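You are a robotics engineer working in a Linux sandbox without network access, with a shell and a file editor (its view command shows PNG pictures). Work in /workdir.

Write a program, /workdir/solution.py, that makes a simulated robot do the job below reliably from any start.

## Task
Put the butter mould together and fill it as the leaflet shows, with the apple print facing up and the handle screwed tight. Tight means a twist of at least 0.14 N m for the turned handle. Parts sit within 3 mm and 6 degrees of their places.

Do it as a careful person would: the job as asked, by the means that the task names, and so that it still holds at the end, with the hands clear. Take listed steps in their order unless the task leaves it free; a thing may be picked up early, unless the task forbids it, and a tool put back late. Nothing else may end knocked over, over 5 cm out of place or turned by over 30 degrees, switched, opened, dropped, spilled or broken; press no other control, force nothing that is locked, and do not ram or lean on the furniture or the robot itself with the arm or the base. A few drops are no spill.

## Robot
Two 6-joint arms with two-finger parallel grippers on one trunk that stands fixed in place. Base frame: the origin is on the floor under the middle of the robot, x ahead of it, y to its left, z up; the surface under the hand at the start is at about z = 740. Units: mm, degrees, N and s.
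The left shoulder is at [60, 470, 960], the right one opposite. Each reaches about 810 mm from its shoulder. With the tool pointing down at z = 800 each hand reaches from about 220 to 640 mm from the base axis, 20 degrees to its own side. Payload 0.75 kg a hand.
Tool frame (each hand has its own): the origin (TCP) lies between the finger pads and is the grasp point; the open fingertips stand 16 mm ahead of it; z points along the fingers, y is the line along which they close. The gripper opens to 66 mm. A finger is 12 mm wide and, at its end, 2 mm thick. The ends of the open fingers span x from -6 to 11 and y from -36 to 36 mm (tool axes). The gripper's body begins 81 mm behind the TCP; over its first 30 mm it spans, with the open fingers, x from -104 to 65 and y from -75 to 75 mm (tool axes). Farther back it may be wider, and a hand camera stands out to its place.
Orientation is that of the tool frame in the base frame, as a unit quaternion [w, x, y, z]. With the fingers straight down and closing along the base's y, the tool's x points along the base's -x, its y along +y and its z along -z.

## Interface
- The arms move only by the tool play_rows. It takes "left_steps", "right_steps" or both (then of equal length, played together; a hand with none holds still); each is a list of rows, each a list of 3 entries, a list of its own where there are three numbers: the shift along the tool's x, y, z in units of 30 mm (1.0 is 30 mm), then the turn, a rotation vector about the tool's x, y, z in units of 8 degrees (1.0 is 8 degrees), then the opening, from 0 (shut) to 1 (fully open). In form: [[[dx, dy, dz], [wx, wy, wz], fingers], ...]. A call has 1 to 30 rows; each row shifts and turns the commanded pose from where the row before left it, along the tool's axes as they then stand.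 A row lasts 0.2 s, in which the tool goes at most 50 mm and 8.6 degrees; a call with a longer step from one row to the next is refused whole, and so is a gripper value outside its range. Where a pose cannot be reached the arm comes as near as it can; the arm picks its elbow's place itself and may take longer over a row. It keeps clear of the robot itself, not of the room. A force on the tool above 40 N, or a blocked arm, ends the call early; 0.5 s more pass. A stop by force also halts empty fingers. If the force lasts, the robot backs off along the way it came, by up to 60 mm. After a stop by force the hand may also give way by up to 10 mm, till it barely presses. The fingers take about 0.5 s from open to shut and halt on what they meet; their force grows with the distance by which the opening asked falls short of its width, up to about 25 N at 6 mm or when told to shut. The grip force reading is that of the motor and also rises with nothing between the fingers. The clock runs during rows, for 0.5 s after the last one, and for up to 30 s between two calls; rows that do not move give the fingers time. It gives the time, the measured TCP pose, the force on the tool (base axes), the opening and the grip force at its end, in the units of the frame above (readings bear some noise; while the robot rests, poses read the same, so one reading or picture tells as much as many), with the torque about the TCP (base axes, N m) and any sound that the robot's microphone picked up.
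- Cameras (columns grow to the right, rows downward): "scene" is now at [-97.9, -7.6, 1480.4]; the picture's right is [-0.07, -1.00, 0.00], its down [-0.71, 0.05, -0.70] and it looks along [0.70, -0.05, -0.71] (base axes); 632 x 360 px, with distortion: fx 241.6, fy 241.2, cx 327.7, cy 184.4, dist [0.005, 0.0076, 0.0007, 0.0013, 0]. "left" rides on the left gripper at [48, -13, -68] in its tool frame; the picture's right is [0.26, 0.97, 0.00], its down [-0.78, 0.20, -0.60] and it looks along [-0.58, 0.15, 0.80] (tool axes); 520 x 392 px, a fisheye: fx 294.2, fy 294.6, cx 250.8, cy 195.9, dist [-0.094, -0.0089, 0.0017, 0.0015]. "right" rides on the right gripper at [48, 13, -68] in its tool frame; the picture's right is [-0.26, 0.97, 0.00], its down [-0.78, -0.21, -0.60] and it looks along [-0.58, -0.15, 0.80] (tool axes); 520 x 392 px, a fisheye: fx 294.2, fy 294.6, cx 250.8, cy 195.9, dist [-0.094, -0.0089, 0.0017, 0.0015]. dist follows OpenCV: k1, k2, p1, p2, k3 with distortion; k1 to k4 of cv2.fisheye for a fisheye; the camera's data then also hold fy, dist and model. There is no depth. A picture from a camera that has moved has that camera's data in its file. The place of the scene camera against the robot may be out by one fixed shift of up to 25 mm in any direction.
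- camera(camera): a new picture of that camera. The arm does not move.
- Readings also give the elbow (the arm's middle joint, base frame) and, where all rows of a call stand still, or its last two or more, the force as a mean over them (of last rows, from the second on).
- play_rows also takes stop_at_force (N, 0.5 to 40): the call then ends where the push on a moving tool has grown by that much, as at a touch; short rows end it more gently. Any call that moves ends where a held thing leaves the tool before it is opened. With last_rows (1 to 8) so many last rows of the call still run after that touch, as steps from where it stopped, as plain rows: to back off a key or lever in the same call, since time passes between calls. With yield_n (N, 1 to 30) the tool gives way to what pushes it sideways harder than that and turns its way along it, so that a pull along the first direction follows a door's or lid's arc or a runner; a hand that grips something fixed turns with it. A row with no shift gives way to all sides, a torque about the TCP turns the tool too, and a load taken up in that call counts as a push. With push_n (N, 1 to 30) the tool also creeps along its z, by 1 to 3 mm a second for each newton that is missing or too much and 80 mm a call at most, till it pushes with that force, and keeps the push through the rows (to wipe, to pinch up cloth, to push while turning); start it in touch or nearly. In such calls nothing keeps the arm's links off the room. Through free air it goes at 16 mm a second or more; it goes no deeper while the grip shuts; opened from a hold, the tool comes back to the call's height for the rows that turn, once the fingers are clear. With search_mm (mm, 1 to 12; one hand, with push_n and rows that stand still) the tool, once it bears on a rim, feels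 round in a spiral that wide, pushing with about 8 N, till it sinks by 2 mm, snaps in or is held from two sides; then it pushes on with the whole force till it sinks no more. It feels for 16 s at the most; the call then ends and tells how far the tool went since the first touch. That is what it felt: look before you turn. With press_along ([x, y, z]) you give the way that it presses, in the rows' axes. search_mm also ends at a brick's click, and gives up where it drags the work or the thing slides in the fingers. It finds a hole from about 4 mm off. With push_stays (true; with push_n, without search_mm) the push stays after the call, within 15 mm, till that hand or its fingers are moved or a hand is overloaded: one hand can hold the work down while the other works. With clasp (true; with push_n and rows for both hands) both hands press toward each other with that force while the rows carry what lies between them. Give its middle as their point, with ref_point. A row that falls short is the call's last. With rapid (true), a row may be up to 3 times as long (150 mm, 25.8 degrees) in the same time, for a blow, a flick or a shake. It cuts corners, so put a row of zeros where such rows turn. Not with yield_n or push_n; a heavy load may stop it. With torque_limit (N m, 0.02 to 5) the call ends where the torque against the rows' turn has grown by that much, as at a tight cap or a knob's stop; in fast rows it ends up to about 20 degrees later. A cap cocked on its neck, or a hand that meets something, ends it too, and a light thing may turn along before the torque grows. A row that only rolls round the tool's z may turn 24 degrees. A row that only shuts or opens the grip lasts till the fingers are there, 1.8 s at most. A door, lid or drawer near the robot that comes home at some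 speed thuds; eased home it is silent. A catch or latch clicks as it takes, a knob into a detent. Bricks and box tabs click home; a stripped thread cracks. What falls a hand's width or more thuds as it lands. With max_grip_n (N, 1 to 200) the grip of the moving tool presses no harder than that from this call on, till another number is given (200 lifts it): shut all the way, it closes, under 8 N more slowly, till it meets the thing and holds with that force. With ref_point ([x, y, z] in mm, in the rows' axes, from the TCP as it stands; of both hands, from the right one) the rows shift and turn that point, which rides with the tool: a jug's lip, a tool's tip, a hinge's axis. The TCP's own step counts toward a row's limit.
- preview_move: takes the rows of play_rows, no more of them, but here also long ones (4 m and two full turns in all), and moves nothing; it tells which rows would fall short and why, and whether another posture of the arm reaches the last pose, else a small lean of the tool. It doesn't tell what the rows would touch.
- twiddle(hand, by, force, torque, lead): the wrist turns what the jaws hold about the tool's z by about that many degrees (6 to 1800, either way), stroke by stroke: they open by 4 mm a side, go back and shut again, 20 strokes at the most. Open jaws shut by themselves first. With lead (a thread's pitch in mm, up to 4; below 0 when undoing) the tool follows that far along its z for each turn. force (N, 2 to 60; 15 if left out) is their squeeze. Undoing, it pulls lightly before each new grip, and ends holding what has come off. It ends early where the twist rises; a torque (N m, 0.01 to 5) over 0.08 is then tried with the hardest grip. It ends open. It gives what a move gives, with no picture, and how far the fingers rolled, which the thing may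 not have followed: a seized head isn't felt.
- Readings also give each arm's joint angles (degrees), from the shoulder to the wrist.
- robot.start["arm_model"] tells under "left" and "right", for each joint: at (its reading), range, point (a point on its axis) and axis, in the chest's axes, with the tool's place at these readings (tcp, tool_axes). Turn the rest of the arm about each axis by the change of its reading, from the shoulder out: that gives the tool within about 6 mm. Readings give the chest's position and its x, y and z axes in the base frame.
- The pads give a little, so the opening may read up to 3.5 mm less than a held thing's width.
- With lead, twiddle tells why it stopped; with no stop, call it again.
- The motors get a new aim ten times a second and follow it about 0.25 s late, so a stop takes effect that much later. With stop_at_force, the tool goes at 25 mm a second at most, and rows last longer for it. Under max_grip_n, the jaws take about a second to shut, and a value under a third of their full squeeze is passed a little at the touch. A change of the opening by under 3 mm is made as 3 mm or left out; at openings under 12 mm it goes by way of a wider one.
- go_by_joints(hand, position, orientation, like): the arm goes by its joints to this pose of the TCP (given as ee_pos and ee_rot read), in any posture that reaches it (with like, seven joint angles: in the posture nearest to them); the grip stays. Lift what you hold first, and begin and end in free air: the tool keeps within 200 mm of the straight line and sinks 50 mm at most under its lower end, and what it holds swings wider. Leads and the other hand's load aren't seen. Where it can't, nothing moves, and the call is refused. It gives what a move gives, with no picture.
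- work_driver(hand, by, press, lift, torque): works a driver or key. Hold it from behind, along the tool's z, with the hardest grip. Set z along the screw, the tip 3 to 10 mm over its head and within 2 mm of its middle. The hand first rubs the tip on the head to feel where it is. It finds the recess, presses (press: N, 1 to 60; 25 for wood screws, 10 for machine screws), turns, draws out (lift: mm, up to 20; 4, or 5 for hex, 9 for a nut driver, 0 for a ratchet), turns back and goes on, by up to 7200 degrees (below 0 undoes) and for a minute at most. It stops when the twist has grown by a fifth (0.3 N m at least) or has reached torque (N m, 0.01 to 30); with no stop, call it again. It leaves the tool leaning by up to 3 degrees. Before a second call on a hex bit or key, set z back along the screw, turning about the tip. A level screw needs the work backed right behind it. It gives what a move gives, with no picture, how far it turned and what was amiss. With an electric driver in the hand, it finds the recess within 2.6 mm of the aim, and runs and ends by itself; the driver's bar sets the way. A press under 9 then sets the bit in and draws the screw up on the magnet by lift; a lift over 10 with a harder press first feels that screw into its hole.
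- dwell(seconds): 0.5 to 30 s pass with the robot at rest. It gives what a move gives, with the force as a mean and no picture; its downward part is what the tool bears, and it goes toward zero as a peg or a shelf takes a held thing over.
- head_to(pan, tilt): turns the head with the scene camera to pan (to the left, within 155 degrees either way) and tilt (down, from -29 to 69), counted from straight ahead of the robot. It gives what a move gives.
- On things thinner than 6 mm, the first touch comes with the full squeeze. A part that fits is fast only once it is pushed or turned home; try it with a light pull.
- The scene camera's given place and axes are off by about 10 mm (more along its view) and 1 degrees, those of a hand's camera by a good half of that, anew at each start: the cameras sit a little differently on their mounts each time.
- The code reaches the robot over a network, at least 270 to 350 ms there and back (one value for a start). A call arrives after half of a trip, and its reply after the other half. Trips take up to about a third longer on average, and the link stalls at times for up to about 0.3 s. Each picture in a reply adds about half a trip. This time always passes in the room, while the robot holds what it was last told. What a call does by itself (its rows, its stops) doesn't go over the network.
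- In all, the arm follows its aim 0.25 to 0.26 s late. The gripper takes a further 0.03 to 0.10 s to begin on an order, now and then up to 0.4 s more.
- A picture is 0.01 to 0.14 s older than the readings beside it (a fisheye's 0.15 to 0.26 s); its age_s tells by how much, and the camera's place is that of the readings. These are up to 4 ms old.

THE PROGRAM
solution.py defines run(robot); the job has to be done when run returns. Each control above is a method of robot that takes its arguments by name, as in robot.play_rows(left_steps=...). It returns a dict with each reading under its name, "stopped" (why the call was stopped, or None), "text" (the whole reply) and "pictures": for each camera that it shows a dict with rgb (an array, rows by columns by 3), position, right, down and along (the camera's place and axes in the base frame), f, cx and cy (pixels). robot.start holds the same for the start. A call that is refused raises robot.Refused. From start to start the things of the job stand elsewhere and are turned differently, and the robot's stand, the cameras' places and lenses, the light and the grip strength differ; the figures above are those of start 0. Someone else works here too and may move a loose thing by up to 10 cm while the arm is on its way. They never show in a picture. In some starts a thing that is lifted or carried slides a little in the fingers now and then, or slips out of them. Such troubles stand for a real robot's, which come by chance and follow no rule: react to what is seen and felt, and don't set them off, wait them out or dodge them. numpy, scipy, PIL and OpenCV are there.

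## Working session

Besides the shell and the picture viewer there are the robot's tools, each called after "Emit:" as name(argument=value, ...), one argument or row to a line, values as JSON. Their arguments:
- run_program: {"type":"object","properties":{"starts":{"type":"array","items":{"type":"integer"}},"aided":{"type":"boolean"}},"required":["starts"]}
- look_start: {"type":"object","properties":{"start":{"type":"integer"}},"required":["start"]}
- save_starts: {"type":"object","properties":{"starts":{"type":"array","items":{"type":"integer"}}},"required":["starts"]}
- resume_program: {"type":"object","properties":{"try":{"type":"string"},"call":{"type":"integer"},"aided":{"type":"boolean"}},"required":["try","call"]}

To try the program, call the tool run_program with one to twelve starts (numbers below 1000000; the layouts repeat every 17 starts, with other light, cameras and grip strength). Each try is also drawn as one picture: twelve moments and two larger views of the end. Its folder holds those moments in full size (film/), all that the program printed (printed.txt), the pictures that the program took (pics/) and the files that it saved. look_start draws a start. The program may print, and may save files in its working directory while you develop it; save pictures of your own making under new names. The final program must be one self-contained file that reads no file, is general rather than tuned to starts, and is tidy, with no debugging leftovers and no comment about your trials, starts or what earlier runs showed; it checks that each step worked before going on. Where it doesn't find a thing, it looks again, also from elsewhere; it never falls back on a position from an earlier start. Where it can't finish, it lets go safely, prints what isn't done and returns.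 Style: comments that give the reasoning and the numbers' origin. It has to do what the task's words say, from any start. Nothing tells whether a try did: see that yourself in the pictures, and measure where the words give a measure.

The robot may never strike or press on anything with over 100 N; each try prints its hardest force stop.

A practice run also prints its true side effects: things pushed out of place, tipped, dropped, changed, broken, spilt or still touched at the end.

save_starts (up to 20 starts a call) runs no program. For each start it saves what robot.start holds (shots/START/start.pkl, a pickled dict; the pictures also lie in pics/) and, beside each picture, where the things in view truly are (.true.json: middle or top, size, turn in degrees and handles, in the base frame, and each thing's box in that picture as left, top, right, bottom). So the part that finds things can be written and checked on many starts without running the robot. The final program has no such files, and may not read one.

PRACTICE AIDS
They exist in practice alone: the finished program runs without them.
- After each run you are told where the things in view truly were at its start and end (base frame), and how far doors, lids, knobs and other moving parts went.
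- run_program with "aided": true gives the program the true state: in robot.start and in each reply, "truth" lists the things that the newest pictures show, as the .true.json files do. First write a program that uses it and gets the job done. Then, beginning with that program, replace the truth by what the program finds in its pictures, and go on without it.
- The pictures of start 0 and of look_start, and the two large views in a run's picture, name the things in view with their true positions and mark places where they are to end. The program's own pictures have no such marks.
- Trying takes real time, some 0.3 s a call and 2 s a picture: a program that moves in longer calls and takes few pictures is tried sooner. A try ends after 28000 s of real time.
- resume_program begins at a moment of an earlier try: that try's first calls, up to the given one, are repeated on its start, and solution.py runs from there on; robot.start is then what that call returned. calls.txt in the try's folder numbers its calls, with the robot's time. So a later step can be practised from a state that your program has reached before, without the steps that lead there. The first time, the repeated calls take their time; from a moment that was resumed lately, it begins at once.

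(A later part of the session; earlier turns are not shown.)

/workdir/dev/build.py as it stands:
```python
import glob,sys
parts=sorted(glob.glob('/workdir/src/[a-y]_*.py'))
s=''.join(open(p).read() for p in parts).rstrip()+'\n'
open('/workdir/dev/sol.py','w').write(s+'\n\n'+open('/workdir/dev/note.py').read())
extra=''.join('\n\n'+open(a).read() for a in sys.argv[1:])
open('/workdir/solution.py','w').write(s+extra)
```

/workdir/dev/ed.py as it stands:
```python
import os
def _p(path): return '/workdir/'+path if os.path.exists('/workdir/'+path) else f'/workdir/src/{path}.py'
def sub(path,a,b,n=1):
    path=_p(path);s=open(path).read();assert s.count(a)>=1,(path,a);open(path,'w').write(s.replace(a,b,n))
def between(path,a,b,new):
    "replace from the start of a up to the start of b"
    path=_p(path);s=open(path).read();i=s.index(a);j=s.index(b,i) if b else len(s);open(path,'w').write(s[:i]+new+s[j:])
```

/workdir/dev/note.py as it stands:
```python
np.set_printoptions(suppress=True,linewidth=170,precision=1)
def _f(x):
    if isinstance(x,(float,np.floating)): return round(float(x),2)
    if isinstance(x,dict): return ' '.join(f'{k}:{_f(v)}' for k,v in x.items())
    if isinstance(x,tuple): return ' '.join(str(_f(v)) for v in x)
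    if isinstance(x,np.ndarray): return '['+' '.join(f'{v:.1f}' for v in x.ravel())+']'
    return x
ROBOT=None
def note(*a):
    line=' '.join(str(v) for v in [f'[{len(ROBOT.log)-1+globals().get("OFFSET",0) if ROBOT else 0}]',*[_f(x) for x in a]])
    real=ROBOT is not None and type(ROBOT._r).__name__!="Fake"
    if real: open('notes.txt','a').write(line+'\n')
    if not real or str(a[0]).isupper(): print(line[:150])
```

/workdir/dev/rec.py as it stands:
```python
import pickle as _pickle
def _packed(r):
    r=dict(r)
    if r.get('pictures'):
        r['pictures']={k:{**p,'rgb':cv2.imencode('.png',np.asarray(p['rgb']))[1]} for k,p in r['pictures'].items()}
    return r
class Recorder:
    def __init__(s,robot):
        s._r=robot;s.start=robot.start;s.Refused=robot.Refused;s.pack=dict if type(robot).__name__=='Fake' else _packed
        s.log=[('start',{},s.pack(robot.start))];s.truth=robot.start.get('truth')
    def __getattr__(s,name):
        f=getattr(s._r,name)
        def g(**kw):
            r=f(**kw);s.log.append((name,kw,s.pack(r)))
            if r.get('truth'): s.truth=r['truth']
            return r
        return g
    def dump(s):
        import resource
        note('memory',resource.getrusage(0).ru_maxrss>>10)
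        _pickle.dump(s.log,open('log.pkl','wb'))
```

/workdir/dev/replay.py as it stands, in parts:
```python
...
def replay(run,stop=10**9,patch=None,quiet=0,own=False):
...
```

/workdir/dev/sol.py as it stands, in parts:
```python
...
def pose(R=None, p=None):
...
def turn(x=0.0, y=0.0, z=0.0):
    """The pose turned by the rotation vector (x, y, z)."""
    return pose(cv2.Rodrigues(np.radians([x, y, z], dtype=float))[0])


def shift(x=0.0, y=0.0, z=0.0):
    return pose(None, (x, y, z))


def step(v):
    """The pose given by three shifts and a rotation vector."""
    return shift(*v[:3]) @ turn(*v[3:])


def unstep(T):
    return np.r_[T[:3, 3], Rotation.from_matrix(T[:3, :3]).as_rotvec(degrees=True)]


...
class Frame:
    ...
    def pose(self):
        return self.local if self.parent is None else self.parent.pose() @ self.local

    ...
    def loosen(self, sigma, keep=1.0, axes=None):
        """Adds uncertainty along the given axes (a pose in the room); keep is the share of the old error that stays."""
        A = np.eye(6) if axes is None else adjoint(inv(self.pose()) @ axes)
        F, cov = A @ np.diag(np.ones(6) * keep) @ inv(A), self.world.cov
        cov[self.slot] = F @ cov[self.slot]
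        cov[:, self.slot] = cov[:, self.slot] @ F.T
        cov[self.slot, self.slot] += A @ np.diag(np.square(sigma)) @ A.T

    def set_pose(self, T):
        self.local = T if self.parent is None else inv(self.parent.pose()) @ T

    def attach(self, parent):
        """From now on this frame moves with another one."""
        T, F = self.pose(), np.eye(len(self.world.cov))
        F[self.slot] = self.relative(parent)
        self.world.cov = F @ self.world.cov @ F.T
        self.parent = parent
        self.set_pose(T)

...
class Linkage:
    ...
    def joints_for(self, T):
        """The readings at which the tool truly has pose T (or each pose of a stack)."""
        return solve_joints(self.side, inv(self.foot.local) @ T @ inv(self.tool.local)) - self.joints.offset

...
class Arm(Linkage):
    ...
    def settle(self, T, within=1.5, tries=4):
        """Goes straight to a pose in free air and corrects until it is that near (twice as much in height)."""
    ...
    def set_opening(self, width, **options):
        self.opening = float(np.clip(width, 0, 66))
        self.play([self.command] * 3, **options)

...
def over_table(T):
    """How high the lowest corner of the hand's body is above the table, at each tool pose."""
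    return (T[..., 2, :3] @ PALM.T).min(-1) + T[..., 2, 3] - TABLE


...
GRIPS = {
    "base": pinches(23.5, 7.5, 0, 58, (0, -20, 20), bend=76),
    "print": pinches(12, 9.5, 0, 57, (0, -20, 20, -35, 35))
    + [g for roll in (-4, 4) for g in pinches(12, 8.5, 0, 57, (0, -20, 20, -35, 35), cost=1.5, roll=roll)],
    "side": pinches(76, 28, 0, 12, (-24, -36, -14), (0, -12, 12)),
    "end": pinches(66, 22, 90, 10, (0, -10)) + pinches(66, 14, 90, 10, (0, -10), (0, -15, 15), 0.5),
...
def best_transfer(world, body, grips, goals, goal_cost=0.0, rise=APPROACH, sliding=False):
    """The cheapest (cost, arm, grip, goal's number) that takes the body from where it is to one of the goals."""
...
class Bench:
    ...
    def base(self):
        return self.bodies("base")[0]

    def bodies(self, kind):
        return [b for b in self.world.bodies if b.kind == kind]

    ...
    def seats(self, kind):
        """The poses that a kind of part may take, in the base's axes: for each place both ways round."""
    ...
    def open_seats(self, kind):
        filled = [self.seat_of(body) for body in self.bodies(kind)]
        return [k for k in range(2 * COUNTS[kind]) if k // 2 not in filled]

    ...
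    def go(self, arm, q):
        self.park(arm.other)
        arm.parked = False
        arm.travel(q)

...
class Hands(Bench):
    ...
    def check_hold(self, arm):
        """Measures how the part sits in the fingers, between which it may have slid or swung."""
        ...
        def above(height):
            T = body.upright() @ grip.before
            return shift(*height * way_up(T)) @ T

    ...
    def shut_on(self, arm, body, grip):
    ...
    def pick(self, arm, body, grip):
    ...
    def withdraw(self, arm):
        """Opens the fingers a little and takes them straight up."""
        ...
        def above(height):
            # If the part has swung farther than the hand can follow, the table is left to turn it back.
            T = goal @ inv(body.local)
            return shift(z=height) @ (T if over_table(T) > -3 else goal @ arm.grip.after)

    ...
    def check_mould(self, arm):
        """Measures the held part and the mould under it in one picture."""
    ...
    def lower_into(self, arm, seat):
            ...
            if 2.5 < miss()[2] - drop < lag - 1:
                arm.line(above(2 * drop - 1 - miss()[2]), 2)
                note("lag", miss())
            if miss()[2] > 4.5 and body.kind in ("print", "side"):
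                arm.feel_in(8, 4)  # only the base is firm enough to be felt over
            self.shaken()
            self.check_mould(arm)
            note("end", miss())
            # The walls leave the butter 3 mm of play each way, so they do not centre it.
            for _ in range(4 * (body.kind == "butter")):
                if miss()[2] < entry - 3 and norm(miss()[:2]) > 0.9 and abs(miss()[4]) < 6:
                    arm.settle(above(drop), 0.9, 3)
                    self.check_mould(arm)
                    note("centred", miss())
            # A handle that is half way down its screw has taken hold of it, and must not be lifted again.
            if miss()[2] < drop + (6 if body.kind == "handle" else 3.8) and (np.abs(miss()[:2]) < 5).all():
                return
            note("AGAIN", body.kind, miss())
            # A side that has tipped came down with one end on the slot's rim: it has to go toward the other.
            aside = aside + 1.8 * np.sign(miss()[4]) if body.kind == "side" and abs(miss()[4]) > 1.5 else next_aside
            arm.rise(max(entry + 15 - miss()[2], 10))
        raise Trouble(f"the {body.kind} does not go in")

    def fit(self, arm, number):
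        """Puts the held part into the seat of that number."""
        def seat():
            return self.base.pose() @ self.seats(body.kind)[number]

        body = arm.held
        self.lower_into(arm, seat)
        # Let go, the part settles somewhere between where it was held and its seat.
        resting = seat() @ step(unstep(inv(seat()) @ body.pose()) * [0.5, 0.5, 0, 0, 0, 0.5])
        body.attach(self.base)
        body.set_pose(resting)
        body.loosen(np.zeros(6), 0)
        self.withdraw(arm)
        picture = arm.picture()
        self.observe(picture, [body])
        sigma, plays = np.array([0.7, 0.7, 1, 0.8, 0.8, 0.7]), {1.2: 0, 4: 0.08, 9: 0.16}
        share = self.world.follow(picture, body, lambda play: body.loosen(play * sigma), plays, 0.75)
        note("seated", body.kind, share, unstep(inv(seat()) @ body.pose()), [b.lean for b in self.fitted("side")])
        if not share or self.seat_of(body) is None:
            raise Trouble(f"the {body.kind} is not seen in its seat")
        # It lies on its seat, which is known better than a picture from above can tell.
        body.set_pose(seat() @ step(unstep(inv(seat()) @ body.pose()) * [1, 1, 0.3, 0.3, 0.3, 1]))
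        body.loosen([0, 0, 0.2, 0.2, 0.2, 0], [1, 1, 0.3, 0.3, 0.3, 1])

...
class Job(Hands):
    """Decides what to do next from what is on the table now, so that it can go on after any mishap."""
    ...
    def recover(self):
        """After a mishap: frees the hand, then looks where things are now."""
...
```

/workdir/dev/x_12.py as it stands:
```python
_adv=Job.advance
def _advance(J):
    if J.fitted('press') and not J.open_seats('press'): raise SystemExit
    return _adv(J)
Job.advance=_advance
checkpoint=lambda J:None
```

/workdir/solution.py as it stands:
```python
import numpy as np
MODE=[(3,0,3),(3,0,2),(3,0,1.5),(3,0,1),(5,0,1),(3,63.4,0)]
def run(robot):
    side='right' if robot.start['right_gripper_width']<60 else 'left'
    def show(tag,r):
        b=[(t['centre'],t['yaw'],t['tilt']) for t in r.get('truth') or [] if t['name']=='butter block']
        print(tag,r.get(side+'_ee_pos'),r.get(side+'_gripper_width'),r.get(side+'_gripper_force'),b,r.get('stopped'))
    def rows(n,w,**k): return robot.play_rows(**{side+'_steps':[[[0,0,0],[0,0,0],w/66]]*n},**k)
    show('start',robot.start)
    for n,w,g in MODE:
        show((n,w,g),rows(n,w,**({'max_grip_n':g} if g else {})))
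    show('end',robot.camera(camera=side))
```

```bash
cd /workdir; cat > dev/x_14.py <<'E'
_adv=Job.advance
checkpoint=lambda J:None
def _true(J):
    return [np.r_[t['centre'],t['yaw'],t['tilt']] for t in (J.robot.truth or []) if t['name']=='butter block'][0]
def _advance(J):
    if J.open_seats('print'): return _adv(J)
    for n in range(15):
        body=J.bodies('butter')[0];mode=n%3;h=18 if mode==2 else 29
        goals=J.base.pose()@J.seats('butter')@shift(z=h)
        cost,arm,grip,k=best_transfer(J.world,body,GRIPS['butter'],goals)
        try:
            J.pick(arm,body,grip)
            if n==0: J.go(arm,arm.joints_for(shift(z=20)@goals[k]@inv(body.local)));J.check_hold(arm)
            arm.settle(goals[k]@inv(body.local),0.9,2)
            a,p=_true(J),arm.pose()
            if mode==1: arm.set_opening(0,max_grip_n=1)
            arm.set_opening(arm.width+11);p=(arm.pose()-p)[:3,3]
            body.attach(J.base);body.set_pose(goals[k]@shift(z=-h));body.loosen([2,2,.5,.5,.5,2],0)
            J.withdraw(arm);b=_true(J)
            note('DROP',mode,np.r_[(b-a)[:3]@J.base.pose()[:3,:3],(b-a)[3],a[4]],p)
        except Trouble as t:
            note('TROUBLE',t);J.recover()
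    raise SystemExit
Job.advance=_advance
E
python dev/build.py dev/rec.py dev/note.py dev/x_4.py dev/x_14.py
```

```text
(no output)
```

Emit:
run_program(
  starts=[225,227,175],
  aided=true,
)

```text
start 225: the program ran to its end; ended at 1357 s after 398 calls; force stops 0; side effects: none; picture: runs/071_start225/film.png
truly, at the start (base frame, mm): mould base middle [374.0, 115.0, 756.0], turned 38.0 degrees; apple print board middle [436.0, 331.0, 746.0], turned 19.0 degrees; grooved side middle [559.0, 313.0, 786.0], turned -107.0 degrees; end board middle [569.0, -162.0, 781.0], turned -9.0 degrees; mould clamp middle [604.0, -282.0, 759.0], turned -179.0 degrees; grooved side middle [612.0, 297.0, 786.0], turned 73.0 degrees; end board middle [620.0, -170.0, 781.0], turned -9.0 degrees; mould clamp middle [570.0, 24.0, 759.0], turned 131.0 degrees; butter block middle [249.0, -219.0, 762.0], turned 20.0 degrees; pressing board middle [439.0, 455.0, 755.0], turned 47.0 degrees; turned handle middle [734.0, -342.0, 757.0], turned 97.0 degrees; butter slate middle [445.0, -170.0, 743.0], turned -90.0 degrees; long rack middle [586.0, 305.0, 750.0], turned -107.0 degrees; short rack middle [595.0, -166.0, 750.0], turned -99.0 degrees
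truly, at the end (base frame, mm): mould base middle [328.0, 4.0, 756.0], turned -16.0 degrees; apple print board middle [328.0, 4.0, 770.0], turned 164.0 degrees; grooved side middle [559.0, 313.0, 786.0], turned -107.0 degrees; end board middle [569.0, -162.0, 781.0], turned -9.0 degrees; mould clamp middle [604.0, -282.0, 759.0], turned -179.0 degrees; grooved side middle [612.0, 297.0, 786.0], turned 73.0 degrees; end board middle [620.0, -170.0, 781.0], turned -9.0 degrees; mould clamp middle [570.0, 24.0, 759.0], turned 131.0 degrees; butter block middle [297.0, -162.0, 762.0], turned -2.0 degrees; pressing board middle [439.0, 455.0, 755.0], turned 47.0 degrees; turned handle middle [734.0, -342.0, 757.0], turned 97.0 degrees; butter slate middle [445.0, -170.0, 743.0], turned -90.0 degrees; short rack middle [595.0, -166.0, 750.0], turned -99.0 degrees
[125] DROP 0 [0.0 0.0 -29.0 0.0 0.0] [0.2 0.4 0.6]
[140] DROP 1 [3.8 5.2 -29.0 0.0 1.0] [0.3 -0.1 0.0]
[152] TROUBLE the right arm cannot reach
[189] DROP 0 [-1.0 -0.2 -26.0 0.0 0.0] [0.3 1.1 0.1]
[207] DROP 1 [-0.0 0.0 -31.0 0.0 0.0] [0.7 -0.1 1.7]
[221] TROUBLE the right arm cannot reach
[255] DROP 0 [-0.0 0.0 -25.0 0.0 1.0] [-0.0 0.2 0.4]
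[271] DROP 1 [1.7 -2.6 -29.0 -3.0 0.0] [-0.2 0.4 1.0]
[288] DROP 2 [0.0 0.0 -20.0 0.0 1.0] [0.5 0.9 0.3]
[304] DROP 0 [1.0 0.3 -28.0 0.0 0.0] [0.1 -0.1 0.2]
[321] DROP 1 [3.9 -3.1 -30.0 -3.0 0.0] [-0.5 -1.0 -0.1]
[339] DROP 2 [0.0 0.0 -18.0 0.0 0.0] [0.2 0.1 0.1]
[354] DROP 0 [0.0 0.0 -30.0 0.0 0.0] [0.1 -0.1 0.1]
[370] DROP 1 [-1.0 -0.3 -32.0 0.0 1.0] [-0.3 0.6 0.5]
[382] TROUBLE the right arm cannot reach
[398] END

start 227: the program ran to its end; ended at 1305 s after 414 calls; force stops 0; side effects: none; picture: runs/071_start227/film.png
truly, at the start (base frame, mm): mould base middle [460.0, -33.0, 756.0], turned 32.0 degrees; apple print board middle [253.0, 92.0, 746.0], turned 127.0 degrees; grooved side middle [593.0, 198.0, 786.0], turned -95.0 degrees; end board middle [549.0, -265.0, 781.0], turned 7.0 degrees; mould clamp middle [657.0, -200.0, 759.0], turned -178.0 degrees; grooved side middle [648.0, 193.0, 786.0], turned 85.0 degrees; end board middle [600.0, -259.0, 781.0], turned 7.0 degrees; mould clamp middle [284.0, -337.0, 759.0], turned 25.0 degrees; butter block middle [363.0, -214.0, 767.0], turned 160.0 degrees; pressing board middle [297.0, 314.0, 755.0], turned 173.0 degrees; turned handle middle [606.0, -398.0, 757.0], turned 176.0 degrees; butter slate middle [437.0, -258.0, 743.0], turned -81.0 degrees; short rack middle [574.0, -262.0, 750.0], turned -83.0 degrees; long rack middle [620.0, 196.0, 750.0], turned -95.0 degrees
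truly, at the end (base frame, mm): mould base middle [374.0, -34.0, 756.0], turned 134.0 degrees; apple print board middle [373.0, -34.0, 770.0], turned 134.0 degrees; grooved side middle [593.0, 198.0, 786.0], turned -95.0 degrees; end board middle [549.0, -265.0, 781.0], turned 7.0 degrees; mould clamp middle [657.0, -200.0, 759.0], turned -178.0 degrees; grooved side middle [648.0, 193.0, 786.0], turned 85.0 degrees; end board middle [600.0, -259.0, 781.0], turned 7.0 degrees; mould clamp middle [284.0, -337.0, 759.0], turned 25.0 degrees; butter block middle [373.0, -34.0, 798.0], turned -45.0 degrees; pressing board middle [297.0, 314.0, 755.0], turned 173.0 degrees; turned handle middle [606.0, -398.0, 757.0], turned 176.0 degrees; butter slate middle [437.0, -258.0, 743.0], turned -81.0 degrees; short rack middle [574.0, -262.0, 750.0], turned -83.0 degrees; long rack middle [620.0, 196.0, 750.0], turned -95.0 degrees; leaflet middle [789.0, -46.0, 873.0], turned -88.0 degrees
[135] DROP 0 [-0.0 0.0 -29.0 0.0 0.0] [0.1 0.2 0.3]
[145] TROUBLE the right arm cannot reach
[172] TROUBLE the right arm cannot reach
[199] TROUBLE the right arm cannot reach
[234] DROP 1 [-0.0 0.0 -27.0 0.0 0.0] [0.1 0.2 0.2]
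[243] TROUBLE the right arm cannot reach
[270] TROUBLE the right arm cannot reach
[304] DROP 1 [-0.0 0.0 -24.0 0.0 0.0] [0.7 0.5 1.1]
[319] DROP 2 [-0.0 -0.0 -20.0 0.0 0.0] [-0.0 -0.0 0.2]
[335] DROP 0 [-0.0 -0.0 -29.0 0.0 0.0] [0.3 0.8 0.3]
[354] DROP 1 [-0.1 -0.0 -28.0 0.0 0.0] [0.3 -0.4 -0.2]
[367] DROP 2 [-0.0 -0.0 -18.0 0.0 0.0] [0.6 0.9 1.3]
[383] DROP 0 [-0.1 -0.0 -33.0 0.0 0.0] [-0.0 0.1 0.2]
[399] DROP 1 [2.8 4.2 -28.0 5.0 1.0] [-0.0 0.1 0.3]
[414] DROP 2 [2.1 0.7 -18.0 1.0 1.0] [-0.0 -0.0 0.2]
[414] END

start 175: the program ran to its end; ended at 1321 s after 382 calls; force stops 0; side effects: none; picture: runs/071_start175/film.png
truly, at the start (base frame, mm): mould base middle [434.0, 87.0, 756.0], turned 129.0 degrees; apple print board middle [656.0, 431.0, 746.0], turned 88.0 degrees; grooved side middle [533.0, 359.0, 786.0], turned -95.0 degrees; end board middle [541.0, -102.0, 781.0], turned -7.0 degrees; mould clamp middle [725.0, -333.0, 759.0], turned -173.0 degrees; grooved side middle [589.0, 354.0, 786.0], turned 85.0 degrees; end board middle [592.0, -108.0, 781.0], turned -7.0 degrees; mould clamp middle [586.0, -230.0, 759.0], turned 153.0 degrees; butter block middle [440.0, -175.0, 769.0], turned -142.0 degrees; pressing board middle [305.0, 395.0, 755.0], turned -15.0 degrees; turned handle middle [457.0, -315.0, 757.0], turned 68.0 degrees; butter slate middle [452.0, -131.0, 743.0], turned -79.0 degrees; short rack middle [566.0, -105.0, 750.0], turned -97.0 degrees
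truly, at the end (base frame, mm): mould base middle [292.0, -26.0, 756.0], turned 106.0 degrees; apple print board middle [292.0, -26.0, 770.0], turned 106.0 degrees; grooved side middle [532.0, 358.0, 786.0], turned -94.0 degrees; end board middle [541.0, -102.0, 781.0], turned -7.0 degrees; mould clamp middle [725.0, -333.0, 759.0], turned -173.0 degrees; grooved side middle [588.0, 354.0, 786.0], turned 86.0 degrees; end board middle [592.0, -108.0, 781.0], turned -7.0 degrees; mould clamp middle [586.0, -230.0, 759.0], turned 153.0 degrees; butter block middle [292.0, -26.0, 798.0], turned 106.0 degrees; pressing board middle [305.0, 395.0, 755.0], turned -15.0 degrees; turned handle middle [457.0, -315.0, 757.0], turned 68.0 degrees; butter slate middle [452.0, -131.0, 743.0], turned -79.0 degrees
[144] DROP 0 [0.0 -0.0 -28.0 0.0 0.0] [-0.4 -0.2 0.2]
[159] DROP 1 [1.0 -0.3 -29.0 0.0 1.0] [0.2 1.1 0.4]
[179] DROP 2 [0.0 -0.0 -20.0 0.0 0.0] [-0.6 -0.4 0.0]
[197] DROP 0 [-0.9 0.3 -28.0 0.0 1.0] [0.3 0.1 0.2]
[214] DROP 1 [-0.9 0.3 -28.0 0.0 0.0] [0.4 0.1 0.6]
[229] DROP 2 [0.0 0.0 -17.0 0.0 0.0] [0.4 -0.1 -0.3]
[246] DROP 0 [1.3 0.7 -30.0 0.0 1.0] [-0.5 0.1 0.0]
[262] DROP 1 [-0.2 -1.0 -29.0 0.0 0.0] [-0.0 0.8 1.6]
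[281] DROP 2 [0.0 0.0 -22.0 0.0 1.0] [0.4 -1.1 0.3]
[297] DROP 0 [0.1 0.0 -30.0 0.0 0.0] [0.5 0.1 0.6]
[313] DROP 1 [0.0 0.0 -31.0 0.0 0.0] [0.5 0.3 0.0]
[331] DROP 2 [-0.2 -1.0 -18.0 1.0 1.0] [0.1 -0.2 0.3]
[350] DROP 0 [0.0 0.0 -29.0 -1.0 0.0] [-0.7 -0.2 0.4]
[366] DROP 1 [-1.9 0.6 -30.0 2.0 0.0] [0.0 0.6 -0.8]
[382] DROP 2 [0.4 -2.2 -20.0 0.0 0.0] [-0.3 0.4 -1.4]
[382] END
```

```bash
cd /workdir; cp tmp/solution_068.py solution.py
```

```text
(no output)
```

```bash
cd /workdir; cat > dev/x_14.py <<'E'
_adv=Job.advance
checkpoint=lambda J:None
_last={}
def _true(J,name='butter block'):
    for t in J.robot.truth or []: _last[t['name']]=np.r_[t['centre'],t['yaw'],t['tilt']]
    return _last[name]
def _advance(J):
    _true(J,'mould base')
    if J.open_seats('print'): return _adv(J)
    body=J.bodies('butter')[0];seats=J.base.pose()@J.seats('butter')
    cost,arm,grip,k=best_transfer(J.world,body,GRIPS['butter'],seats)
    J.pick(arm,body,grip)
    J.go(arm,arm.joints_for(shift(z=55)@seats[k]@inv(body.local)));J.check_mould(arm)
    seat=J.base.pose()@J.seats('butter')[k];out=collections.defaultdict(list)
    try:
        for n in range(24):
            mode=n%4
            goal=seat@shift(z=29+22)@turn(x=2.0*(mode==2),y=3.0*(mode==1))@shift(z=-22)
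            arm.settle(goal@inv(body.local),1.2,3)
            a=_true(J);m=unstep(inv(seat)@body.pose())
            if mode==3: arm.set_opening(53.8);arm.set_opening(53.8);m[5]=_true(J)[2]-a[2]
            arm.set_opening(63.5)
            b=_true(J);d=(b-a)[:3]@seat[:3,:3]
            note('drop',mode,d,(b-a)[3],a[4],m);out[mode].append(f'{d[0]:.0f},{d[1]:.0f}'+('*' if mode==3 and m[5]>-20 else ''))
            B=_true(J,'mould base')
            if b[4]>2: break
            body.attach(J.base);body.set_pose(shift(*(b-B)[:2])@seat@turn(z=(b[3]-B[3]+90)%180-90));arm.opening=66
            arm.settle(body.pose()@grip.after,2.5,2)
            J.shut_on(arm,body,grip);body.attach(arm.tool)
            body.local=step(unstep(body.local@grip.before)*[1,0,1,0,1,0])@inv(grip.after)
    except Trouble as t: note('TROUBLE',t)
    for mode in out: note('MODE',mode,' '.join(out[mode]).replace('-0','0'))
    raise SystemExit
Job.advance=_advance
E
python dev/build.py dev/rec.py dev/note.py dev/x_4.py dev/x_14.py
```

```text
(no output)
```

Emit:
run_program(
  starts=[175,22,39,147,11,28],
  aided=true,
)

```text
start 175: the program ran to its end; ended at 1056 s after 314 calls; force stops 0; side effects: butter pat is still touched; picture: runs/072_start175/film.png
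truly, at the start (base frame, mm): mould base middle [434.0, 87.0, 756.0], turned 129.0 degrees; apple print board middle [656.0, 431.0, 746.0], turned 88.0 degrees; grooved side middle [533.0, 359.0, 786.0], turned -95.0 degrees; end board middle [541.0, -102.0, 781.0], turned -7.0 degrees; mould clamp middle [725.0, -333.0, 759.0], turned -173.0 degrees; grooved side middle [589.0, 354.0, 786.0], turned 85.0 degrees; end board middle [592.0, -108.0, 781.0], turned -7.0 degrees; mould clamp middle [586.0, -230.0, 759.0], turned 153.0 degrees; butter block middle [440.0, -175.0, 769.0], turned -142.0 degrees; pressing board middle [305.0, 395.0, 755.0], turned -15.0 degrees; turned handle middle [457.0, -315.0, 757.0], turned 68.0 degrees; butter slate middle [452.0, -131.0, 743.0], turned -79.0 degrees; short rack middle [566.0, -105.0, 750.0], turned -97.0 degrees
truly, at the end (base frame, mm): mould base middle [298.0, -40.0, 756.0], turned 104.0 degrees; apple print board middle [299.0, -40.0, 770.0], turned 104.0 degrees; grooved side middle [531.0, 357.0, 786.0], turned -93.0 degrees; end board middle [541.0, -102.0, 781.0], turned -7.0 degrees; mould clamp middle [725.0, -333.0, 759.0], turned -173.0 degrees; grooved side middle [587.0, 354.0, 786.0], turned 87.0 degrees; end board middle [592.0, -108.0, 781.0], turned -7.0 degrees; mould clamp middle [586.0, -230.0, 759.0], turned 153.0 degrees; butter block middle [299.0, -39.0, 798.0], turned -76.0 degrees; pressing board middle [305.0, 395.0, 755.0], turned -15.0 degrees; turned handle middle [457.0, -315.0, 757.0], turned 68.0 degrees; butter slate middle [452.0, -131.0, 743.0], turned -79.0 degrees; short rack middle [566.0, -105.0, 750.0], turned -97.0 degrees
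[123] AGAIN print [-1.4 0.1 7.0 -0.1 0.0 0.0]
[314] MODE 0 -1,-1 1,0 -1,1 3,0 0,0 0,0
[314] MODE 1 0,0 0,0 0,0 0,0 1,1 0,0
[314] MODE 2 1,2 0,1 1,1 1,2 1,2 1,3
[314] MODE 3 0,0* 0,0* 3,-2* 0,-1* 0,0* 2,-1*
[314] END

start 22: the program ran to its end; ended at 694 s after 217 calls; force stops 0; side effects: none; picture: runs/072_start22/film.png
truly, at the start (base frame, mm): mould base middle [434.0, 87.0, 756.0], turned 129.0 degrees; apple print board middle [656.0, 431.0, 746.0], turned 88.0 degrees; grooved side middle [533.0, 359.0, 786.0], turned -95.0 degrees; end board middle [541.0, -102.0, 781.0], turned -7.0 degrees; mould clamp middle [725.0, -333.0, 759.0], turned -173.0 degrees; grooved side middle [589.0, 354.0, 786.0], turned 85.0 degrees; end board middle [592.0, -108.0, 781.0], turned -7.0 degrees; mould clamp middle [586.0, -230.0, 759.0], turned 153.0 degrees; butter block middle [440.0, -175.0, 769.0], turned -142.0 degrees; pressing board middle [305.0, 395.0, 755.0], turned -15.0 degrees; turned handle middle [457.0, -315.0, 757.0], turned 68.0 degrees; butter slate middle [452.0, -131.0, 743.0], turned -79.0 degrees; long rack middle [561.0, 356.0, 750.0], turned -95.0 degrees; short rack middle [566.0, -105.0, 750.0], turned -97.0 degrees; leaflet middle [802.0, 15.0, 873.0], turned -83.0 degrees
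truly, at the end (base frame, mm): mould base middle [329.0, 12.0, 756.0], turned -179.0 degrees; apple print board middle [330.0, 12.0, 770.0], turned -179.0 degrees; grooved side middle [533.0, 359.0, 786.0], turned -95.0 degrees; mould clamp middle [725.0, -333.0, 759.0], turned -173.0 degrees; grooved side middle [589.0, 354.0, 786.0], turned 85.0 degrees; end board middle [592.0, -108.0, 781.0], turned -7.0 degrees; butter block middle [330.0, 10.0, 798.0], turned 2.0 degrees; pressing board middle [305.0, 395.0, 755.0], turned -15.0 degrees; turned handle middle [457.0, -315.0, 757.0], turned 68.0 degrees; butter slate middle [452.0, -131.0, 743.0], turned -79.0 degrees; long rack middle [561.0, 356.0, 750.0], turned -95.0 degrees
[217] TROUBLE stopped in row 12 (right hand): the held thing left the tool; the commanded pose is now the measured one
[217] MODE 0 -3,-3 0,-1 -3,-2
[217] MODE 1 -1,-1 -1,0
[217] MODE 2 0,1 -2,2
[217] MODE 3 -1,3* 0,0*
[217] END

start 39: the program ran to its end; ended at 625 s after 190 calls; force stops 0; side effects: none; picture: runs/072_start39/film.png
truly, at the start (base frame, mm): mould base middle [434.0, 87.0, 756.0], turned 129.0 degrees; apple print board middle [656.0, 431.0, 746.0], turned 88.0 degrees; grooved side middle [533.0, 359.0, 786.0], turned -95.0 degrees; end board middle [541.0, -102.0, 781.0], turned -7.0 degrees; mould clamp middle [725.0, -333.0, 759.0], turned -173.0 degrees; grooved side middle [589.0, 354.0, 786.0], turned 85.0 degrees; end board middle [592.0, -108.0, 781.0], turned -7.0 degrees; mould clamp middle [586.0, -230.0, 759.0], turned 153.0 degrees; butter block middle [440.0, -175.0, 769.0], turned -142.0 degrees; pressing board middle [305.0, 395.0, 755.0], turned -15.0 degrees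; turned handle middle [457.0, -315.0, 757.0], turned 68.0 degrees; butter slate middle [452.0, -131.0, 743.0], turned -79.0 degrees; short rack middle [566.0, -105.0, 750.0], turned -97.0 degrees
truly, at the end (base frame, mm): mould base middle [309.0, -28.0, 756.0], turned 90.0 degrees; apple print board middle [310.0, -28.0, 770.0], turned 89.0 degrees; grooved side middle [533.0, 359.0, 786.0], turned -95.0 degrees; end board middle [541.0, -102.0, 781.0], turned -7.0 degrees; mould clamp middle [725.0, -333.0, 759.0], turned -173.0 degrees; grooved side middle [589.0, 354.0, 786.0], turned 85.0 degrees; end board middle [592.0, -108.0, 781.0], turned -7.0 degrees; butter block middle [306.0, -28.0, 798.0], turned -90.0 degrees; pressing board middle [305.0, 395.0, 755.0], turned -15.0 degrees; turned handle middle [457.0, -315.0, 757.0], turned 68.0 degrees; butter slate middle [452.0, -131.0, 743.0], turned -79.0 degrees; short rack middle [566.0, -105.0, 750.0], turned -97.0 degrees
[190] TROUBLE stopped in row 6 (right hand): the held thing left the tool; the commanded pose is now the measured one
[190] MODE 0 0,-2 1,0 4,-3
[190] MODE 1 0,0 0,0 0,0
[190] MODE 2 1,1 3,4
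[190] MODE 3 0,0* 1,0*
[190] END

start 147: the program ran to its end; ended at 944 s after 279 calls; force stops 0; side effects: butter pat is still touched; picture: runs/072_start147/film.png
truly, at the start (base frame, mm): mould base middle [449.0, 53.0, 756.0], turned -178.0 degrees; apple print board middle [451.0, 317.0, 746.0], turned 7.0 degrees; grooved side middle [564.0, 354.0, 786.0], turned -105.0 degrees; end board middle [568.0, -199.0, 781.0], turned 3.0 degrees; mould clamp middle [664.0, -327.0, 759.0], turned 95.0 degrees; grooved side middle [618.0, 340.0, 786.0], turned 75.0 degrees; end board middle [619.0, -197.0, 781.0], turned 3.0 degrees; mould clamp middle [566.0, -398.0, 759.0], turned -49.0 degrees; butter block middle [318.0, -191.0, 762.0], turned -145.0 degrees; pressing board middle [461.0, 496.0, 755.0], turned 108.0 degrees; turned handle middle [449.0, -62.0, 757.0], turned 72.0 degrees; butter slate middle [445.0, -170.0, 743.0], turned -90.0 degrees; short rack middle [593.0, -198.0, 750.0], turned -87.0 degrees
truly, at the end (base frame, mm): mould base middle [305.0, 10.0, 756.0], turned 104.0 degrees; apple print board middle [305.0, 10.0, 770.0], turned -76.0 degrees; grooved side middle [564.0, 354.0, 786.0], turned -105.0 degrees; end board middle [568.0, -199.0, 781.0], turned 3.0 degrees; mould clamp middle [664.0, -327.0, 759.0], turned 95.0 degrees; grooved side middle [618.0, 340.0, 786.0], turned 75.0 degrees; end board middle [619.0, -197.0, 781.0], turned 3.0 degrees; mould clamp middle [566.0, -398.0, 759.0], turned -49.0 degrees; butter block middle [304.0, 9.0, 798.0], turned 104.0 degrees; pressing board middle [461.0, 496.0, 755.0], turned 108.0 degrees; turned handle middle [449.0, -62.0, 757.0], turned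 72.0 degrees; butter slate middle [445.0, -170.0, 743.0], turned -90.0 degrees; short rack middle [593.0, -198.0, 750.0], turned -87.0 degrees
[279] MODE 0 1,1 -1,-2 -1,0 -1,0 -3,6 0,-1
[279] MODE 1 0,0 0,0 -1,-1 0,0 0,0 0,0
[279] MODE 2 0,2 -1,2 -1,5 -1,1 0,1 -2,5
[279] MODE 3 -2,1* -1,0* -1,0* -1,0* 0,0* 0,0*
[279] END

start 11: the program ran to its end; ended at 940 s after 283 calls; force stops 0; side effects: butter pat is still touched; picture: runs/072_start11/film.png
truly, at the start (base frame, mm): mould base middle [449.0, 53.0, 756.0], turned -178.0 degrees; apple print board middle [451.0, 317.0, 746.0], turned 7.0 degrees; grooved side middle [564.0, 354.0, 786.0], turned -105.0 degrees; end board middle [568.0, -199.0, 781.0], turned 3.0 degrees; mould clamp middle [664.0, -327.0, 759.0], turned 95.0 degrees; grooved side middle [618.0, 340.0, 786.0], turned 75.0 degrees; end board middle [619.0, -197.0, 781.0], turned 3.0 degrees; mould clamp middle [566.0, -398.0, 759.0], turned -49.0 degrees; butter block middle [318.0, -191.0, 762.0], turned -145.0 degrees; pressing board middle [461.0, 496.0, 755.0], turned 108.0 degrees; turned handle middle [449.0, -62.0, 757.0], turned 72.0 degrees; butter slate middle [445.0, -170.0, 743.0], turned -90.0 degrees; short rack middle [593.0, -198.0, 750.0], turned -87.0 degrees
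truly, at the end (base frame, mm): mould base middle [301.0, 9.0, 756.0], turned 106.0 degrees; apple print board middle [300.0, 9.0, 770.0], turned -74.0 degrees; grooved side middle [564.0, 354.0, 786.0], turned -105.0 degrees; end board middle [568.0, -199.0, 781.0], turned 3.0 degrees; mould clamp middle [664.0, -327.0, 759.0], turned 95.0 degrees; grooved side middle [618.0, 340.0, 786.0], turned 75.0 degrees; end board middle [619.0, -197.0, 781.0], turned 3.0 degrees; mould clamp middle [566.0, -398.0, 759.0], turned -49.0 degrees; butter block middle [299.0, 7.0, 798.0], turned 106.0 degrees; pressing board middle [461.0, 496.0, 755.0], turned 108.0 degrees; turned handle middle [449.0, -62.0, 757.0], turned 72.0 degrees; butter slate middle [445.0, -170.0, 743.0], turned -90.0 degrees; short rack middle [593.0, -198.0, 750.0], turned -87.0 degrees
[283] MODE 0 1,0 0,0 0,0 -1,-1 0,0 0,0
[283] MODE 1 -1,0 0,0 -1,0 0,0 -1,0 -2,0
[283] MODE 2 0,2 0,1 -1,4 -1,1 0,2 0,1
[283] MODE 3 0,0* -1,0* 0,0* 0,0* 0,1* 0,0*
[283] END

start 28: the program ran to its end; ended at 1017 s after 304 calls; force stops 0; side effects: butter pat is still touched; picture: runs/072_start28/film.png
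truly, at the start (base frame, mm): mould base middle [449.0, 53.0, 756.0], turned -178.0 degrees; apple print board middle [451.0, 317.0, 746.0], turned 7.0 degrees; grooved side middle [564.0, 354.0, 786.0], turned -105.0 degrees; end board middle [568.0, -199.0, 781.0], turned 3.0 degrees; mould clamp middle [664.0, -327.0, 759.0], turned 95.0 degrees; grooved side middle [618.0, 340.0, 786.0], turned 75.0 degrees; end board middle [619.0, -197.0, 781.0], turned 3.0 degrees; mould clamp middle [566.0, -398.0, 759.0], turned -49.0 degrees; butter block middle [318.0, -191.0, 762.0], turned -145.0 degrees; pressing board middle [461.0, 496.0, 755.0], turned 108.0 degrees; turned handle middle [449.0, -62.0, 757.0], turned 72.0 degrees; butter slate middle [445.0, -170.0, 743.0], turned -90.0 degrees
truly, at the end (base frame, mm): mould base middle [318.0, -22.0, 756.0], turned 180.0 degrees; apple print board middle [319.0, -21.0, 770.0], turned 0.0 degrees; grooved side middle [564.0, 354.0, 786.0], turned -105.0 degrees; end board middle [568.0, -199.0, 781.0], turned 3.0 degrees; mould clamp middle [664.0, -327.0, 759.0], turned 95.0 degrees; grooved side middle [618.0, 340.0, 786.0], turned 75.0 degrees; end board middle [619.0, -197.0, 781.0], turned 3.0 degrees; mould clamp middle [566.0, -398.0, 759.0], turned -49.0 degrees; butter block middle [322.0, -15.0, 798.0], turned -175.0 degrees; pressing board middle [461.0, 496.0, 755.0], turned 108.0 degrees; turned handle middle [365.0, -389.0, 757.0], turned 179.0 degrees; butter slate middle [445.0, -170.0, 743.0], turned -90.0 degrees; short rack middle [593.0, -198.0, 750.0], turned -87.0 degrees
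[304] MODE 0 0,-2 1,0 0,0 0,0 0,0 1,0
[304] MODE 1 -1,0 0,0 0,0 -2,1 -1,-1 -2,-1
[304] MODE 2 0,2 -1,3 1,2 0,8 0,2 1,2
[304] MODE 3 1,-1* 0,0* 0,0* 1,1* 3,1* 4,4*
[304] END
```

```bash
cd /workdir; cp tmp/solution_068.py solution.py
```

```text
(no output)
```

```bash
cd /workdir/dev; python - <<'E'
from ed import *
sub('h_job','''            # The walls leave the butter 3 mm of play each way, so they do not centre it.
            for _ in range(4 * (body.kind == "butter")):
                if miss()[2] < entry - 3 and norm(miss()[:2]) > 0.9 and abs(miss()[4]) < 6:
                    arm.settle(above(drop), 0.9, 3)
                    self.check_mould(arm)
                    note("centred", miss())
''','''            if body.kind == "butter" and miss()[2] < entry - 3 and abs(miss()[4]) < 6:
                self.poise(arm, seat, drop)
''')
sub('h_job','''    def fit(self, arm, number):
''','''    def poise(self, arm, seat, height):
        """Readies the butter for its fall. The walls leave it 3 mm of play each way, so they do not centre it.
        Landing flat, it can skid that far; tipped by 3 degrees, it comes down on one end and stays."""
        def goal(angle):
            # Midway between the walls' middle and the base's; half of the 26 mm that are inside swing each way.
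            middle = shift(*(self.base.pose() - seat())[:2, 3] / 2) @ seat()
            return middle @ shift(z=height + 13) @ turn(y=angle) @ shift(z=-13)

        butter = arm.held
        tip = max((3, -3), key=lambda angle: over_table(goal(angle) @ inv(butter.local)))
        for _ in range(4):
            arm.settle(goal(tip) @ inv(butter.local), 0.9, 3)
            self.check_mould(arm)
            miss = unstep(inv(goal(tip)) @ butter.pose())
            note("centred", miss, tip)
            if norm(miss[:2]) < 0.9 or abs(miss[4]) > 6:  # if a wall has swung it, going on would wedge it
                break

    def fit(self, arm, number):
''')
E
cd ..; python dev/build.py dev/rec.py dev/note.py dev/x_4.py dev/x_12.py; cd dev; time python - <<'E'
from replay import *
G=replay('069_start225',318,quiet=305)
E
```

```text
[305] hold 0.97 [0.2 0.1 -0.3 -0.2 0.7 -0.2]
[305] mould [('base', 0.88), ('side', 1.0), ('side', 0.92), ('end', 1.0), ('clamp', 0.9), ('clamp', 0.93)]
[305] hover [-0.9 0.2 58.7 0.0 -0.0 -0.1]
[306] down 50 [-0.4 -0.1 51.2 -0.1 0.1 -0.0] [0.0 0.3 -1.1]
[307] down 38 [1.0 0.1 37.7 0.2 -0.1 0.1] [-0.1 -1.4 -3.9]
[308] down 29.75 [1.9 -0.6 30.1 -0.1 -0.2 0.1] [6.6 8.5 -2.7]
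[309] hold 1.0 [0.2 0.1 -0.2 -0.1 0.8 -0.2]
[309] mould [('side', 0.86), ('side', 0.88), ('end', 0.88), ('clamp', 1.0), ('clamp', 0.95)]
[309] end [1.7 -0.5 30.0 0.0 -0.2 0.2]
[313] hold 0.98 [0.2 0.1 -0.2 -0.1 0.7 -0.2]
[313] mould [('side', 0.81), ('side', 0.9), ('end', 0.94), ('clamp', 0.98), ('clamp', 0.96)]
[313] centred [0.7 -0.3 -1.8 -0.2 -2.9 0.1] 3
[316] seated butter 0.98 [-0.8 -1.1 -2.4 0.4 1.5 0.3] [0, 0]
[316] plan press 0.0 left [3.5 0.0 20.5 0.0 180.0 0.0] 0
real	2m40.631s
user	3m32.030s
sys	0m1.715s
```

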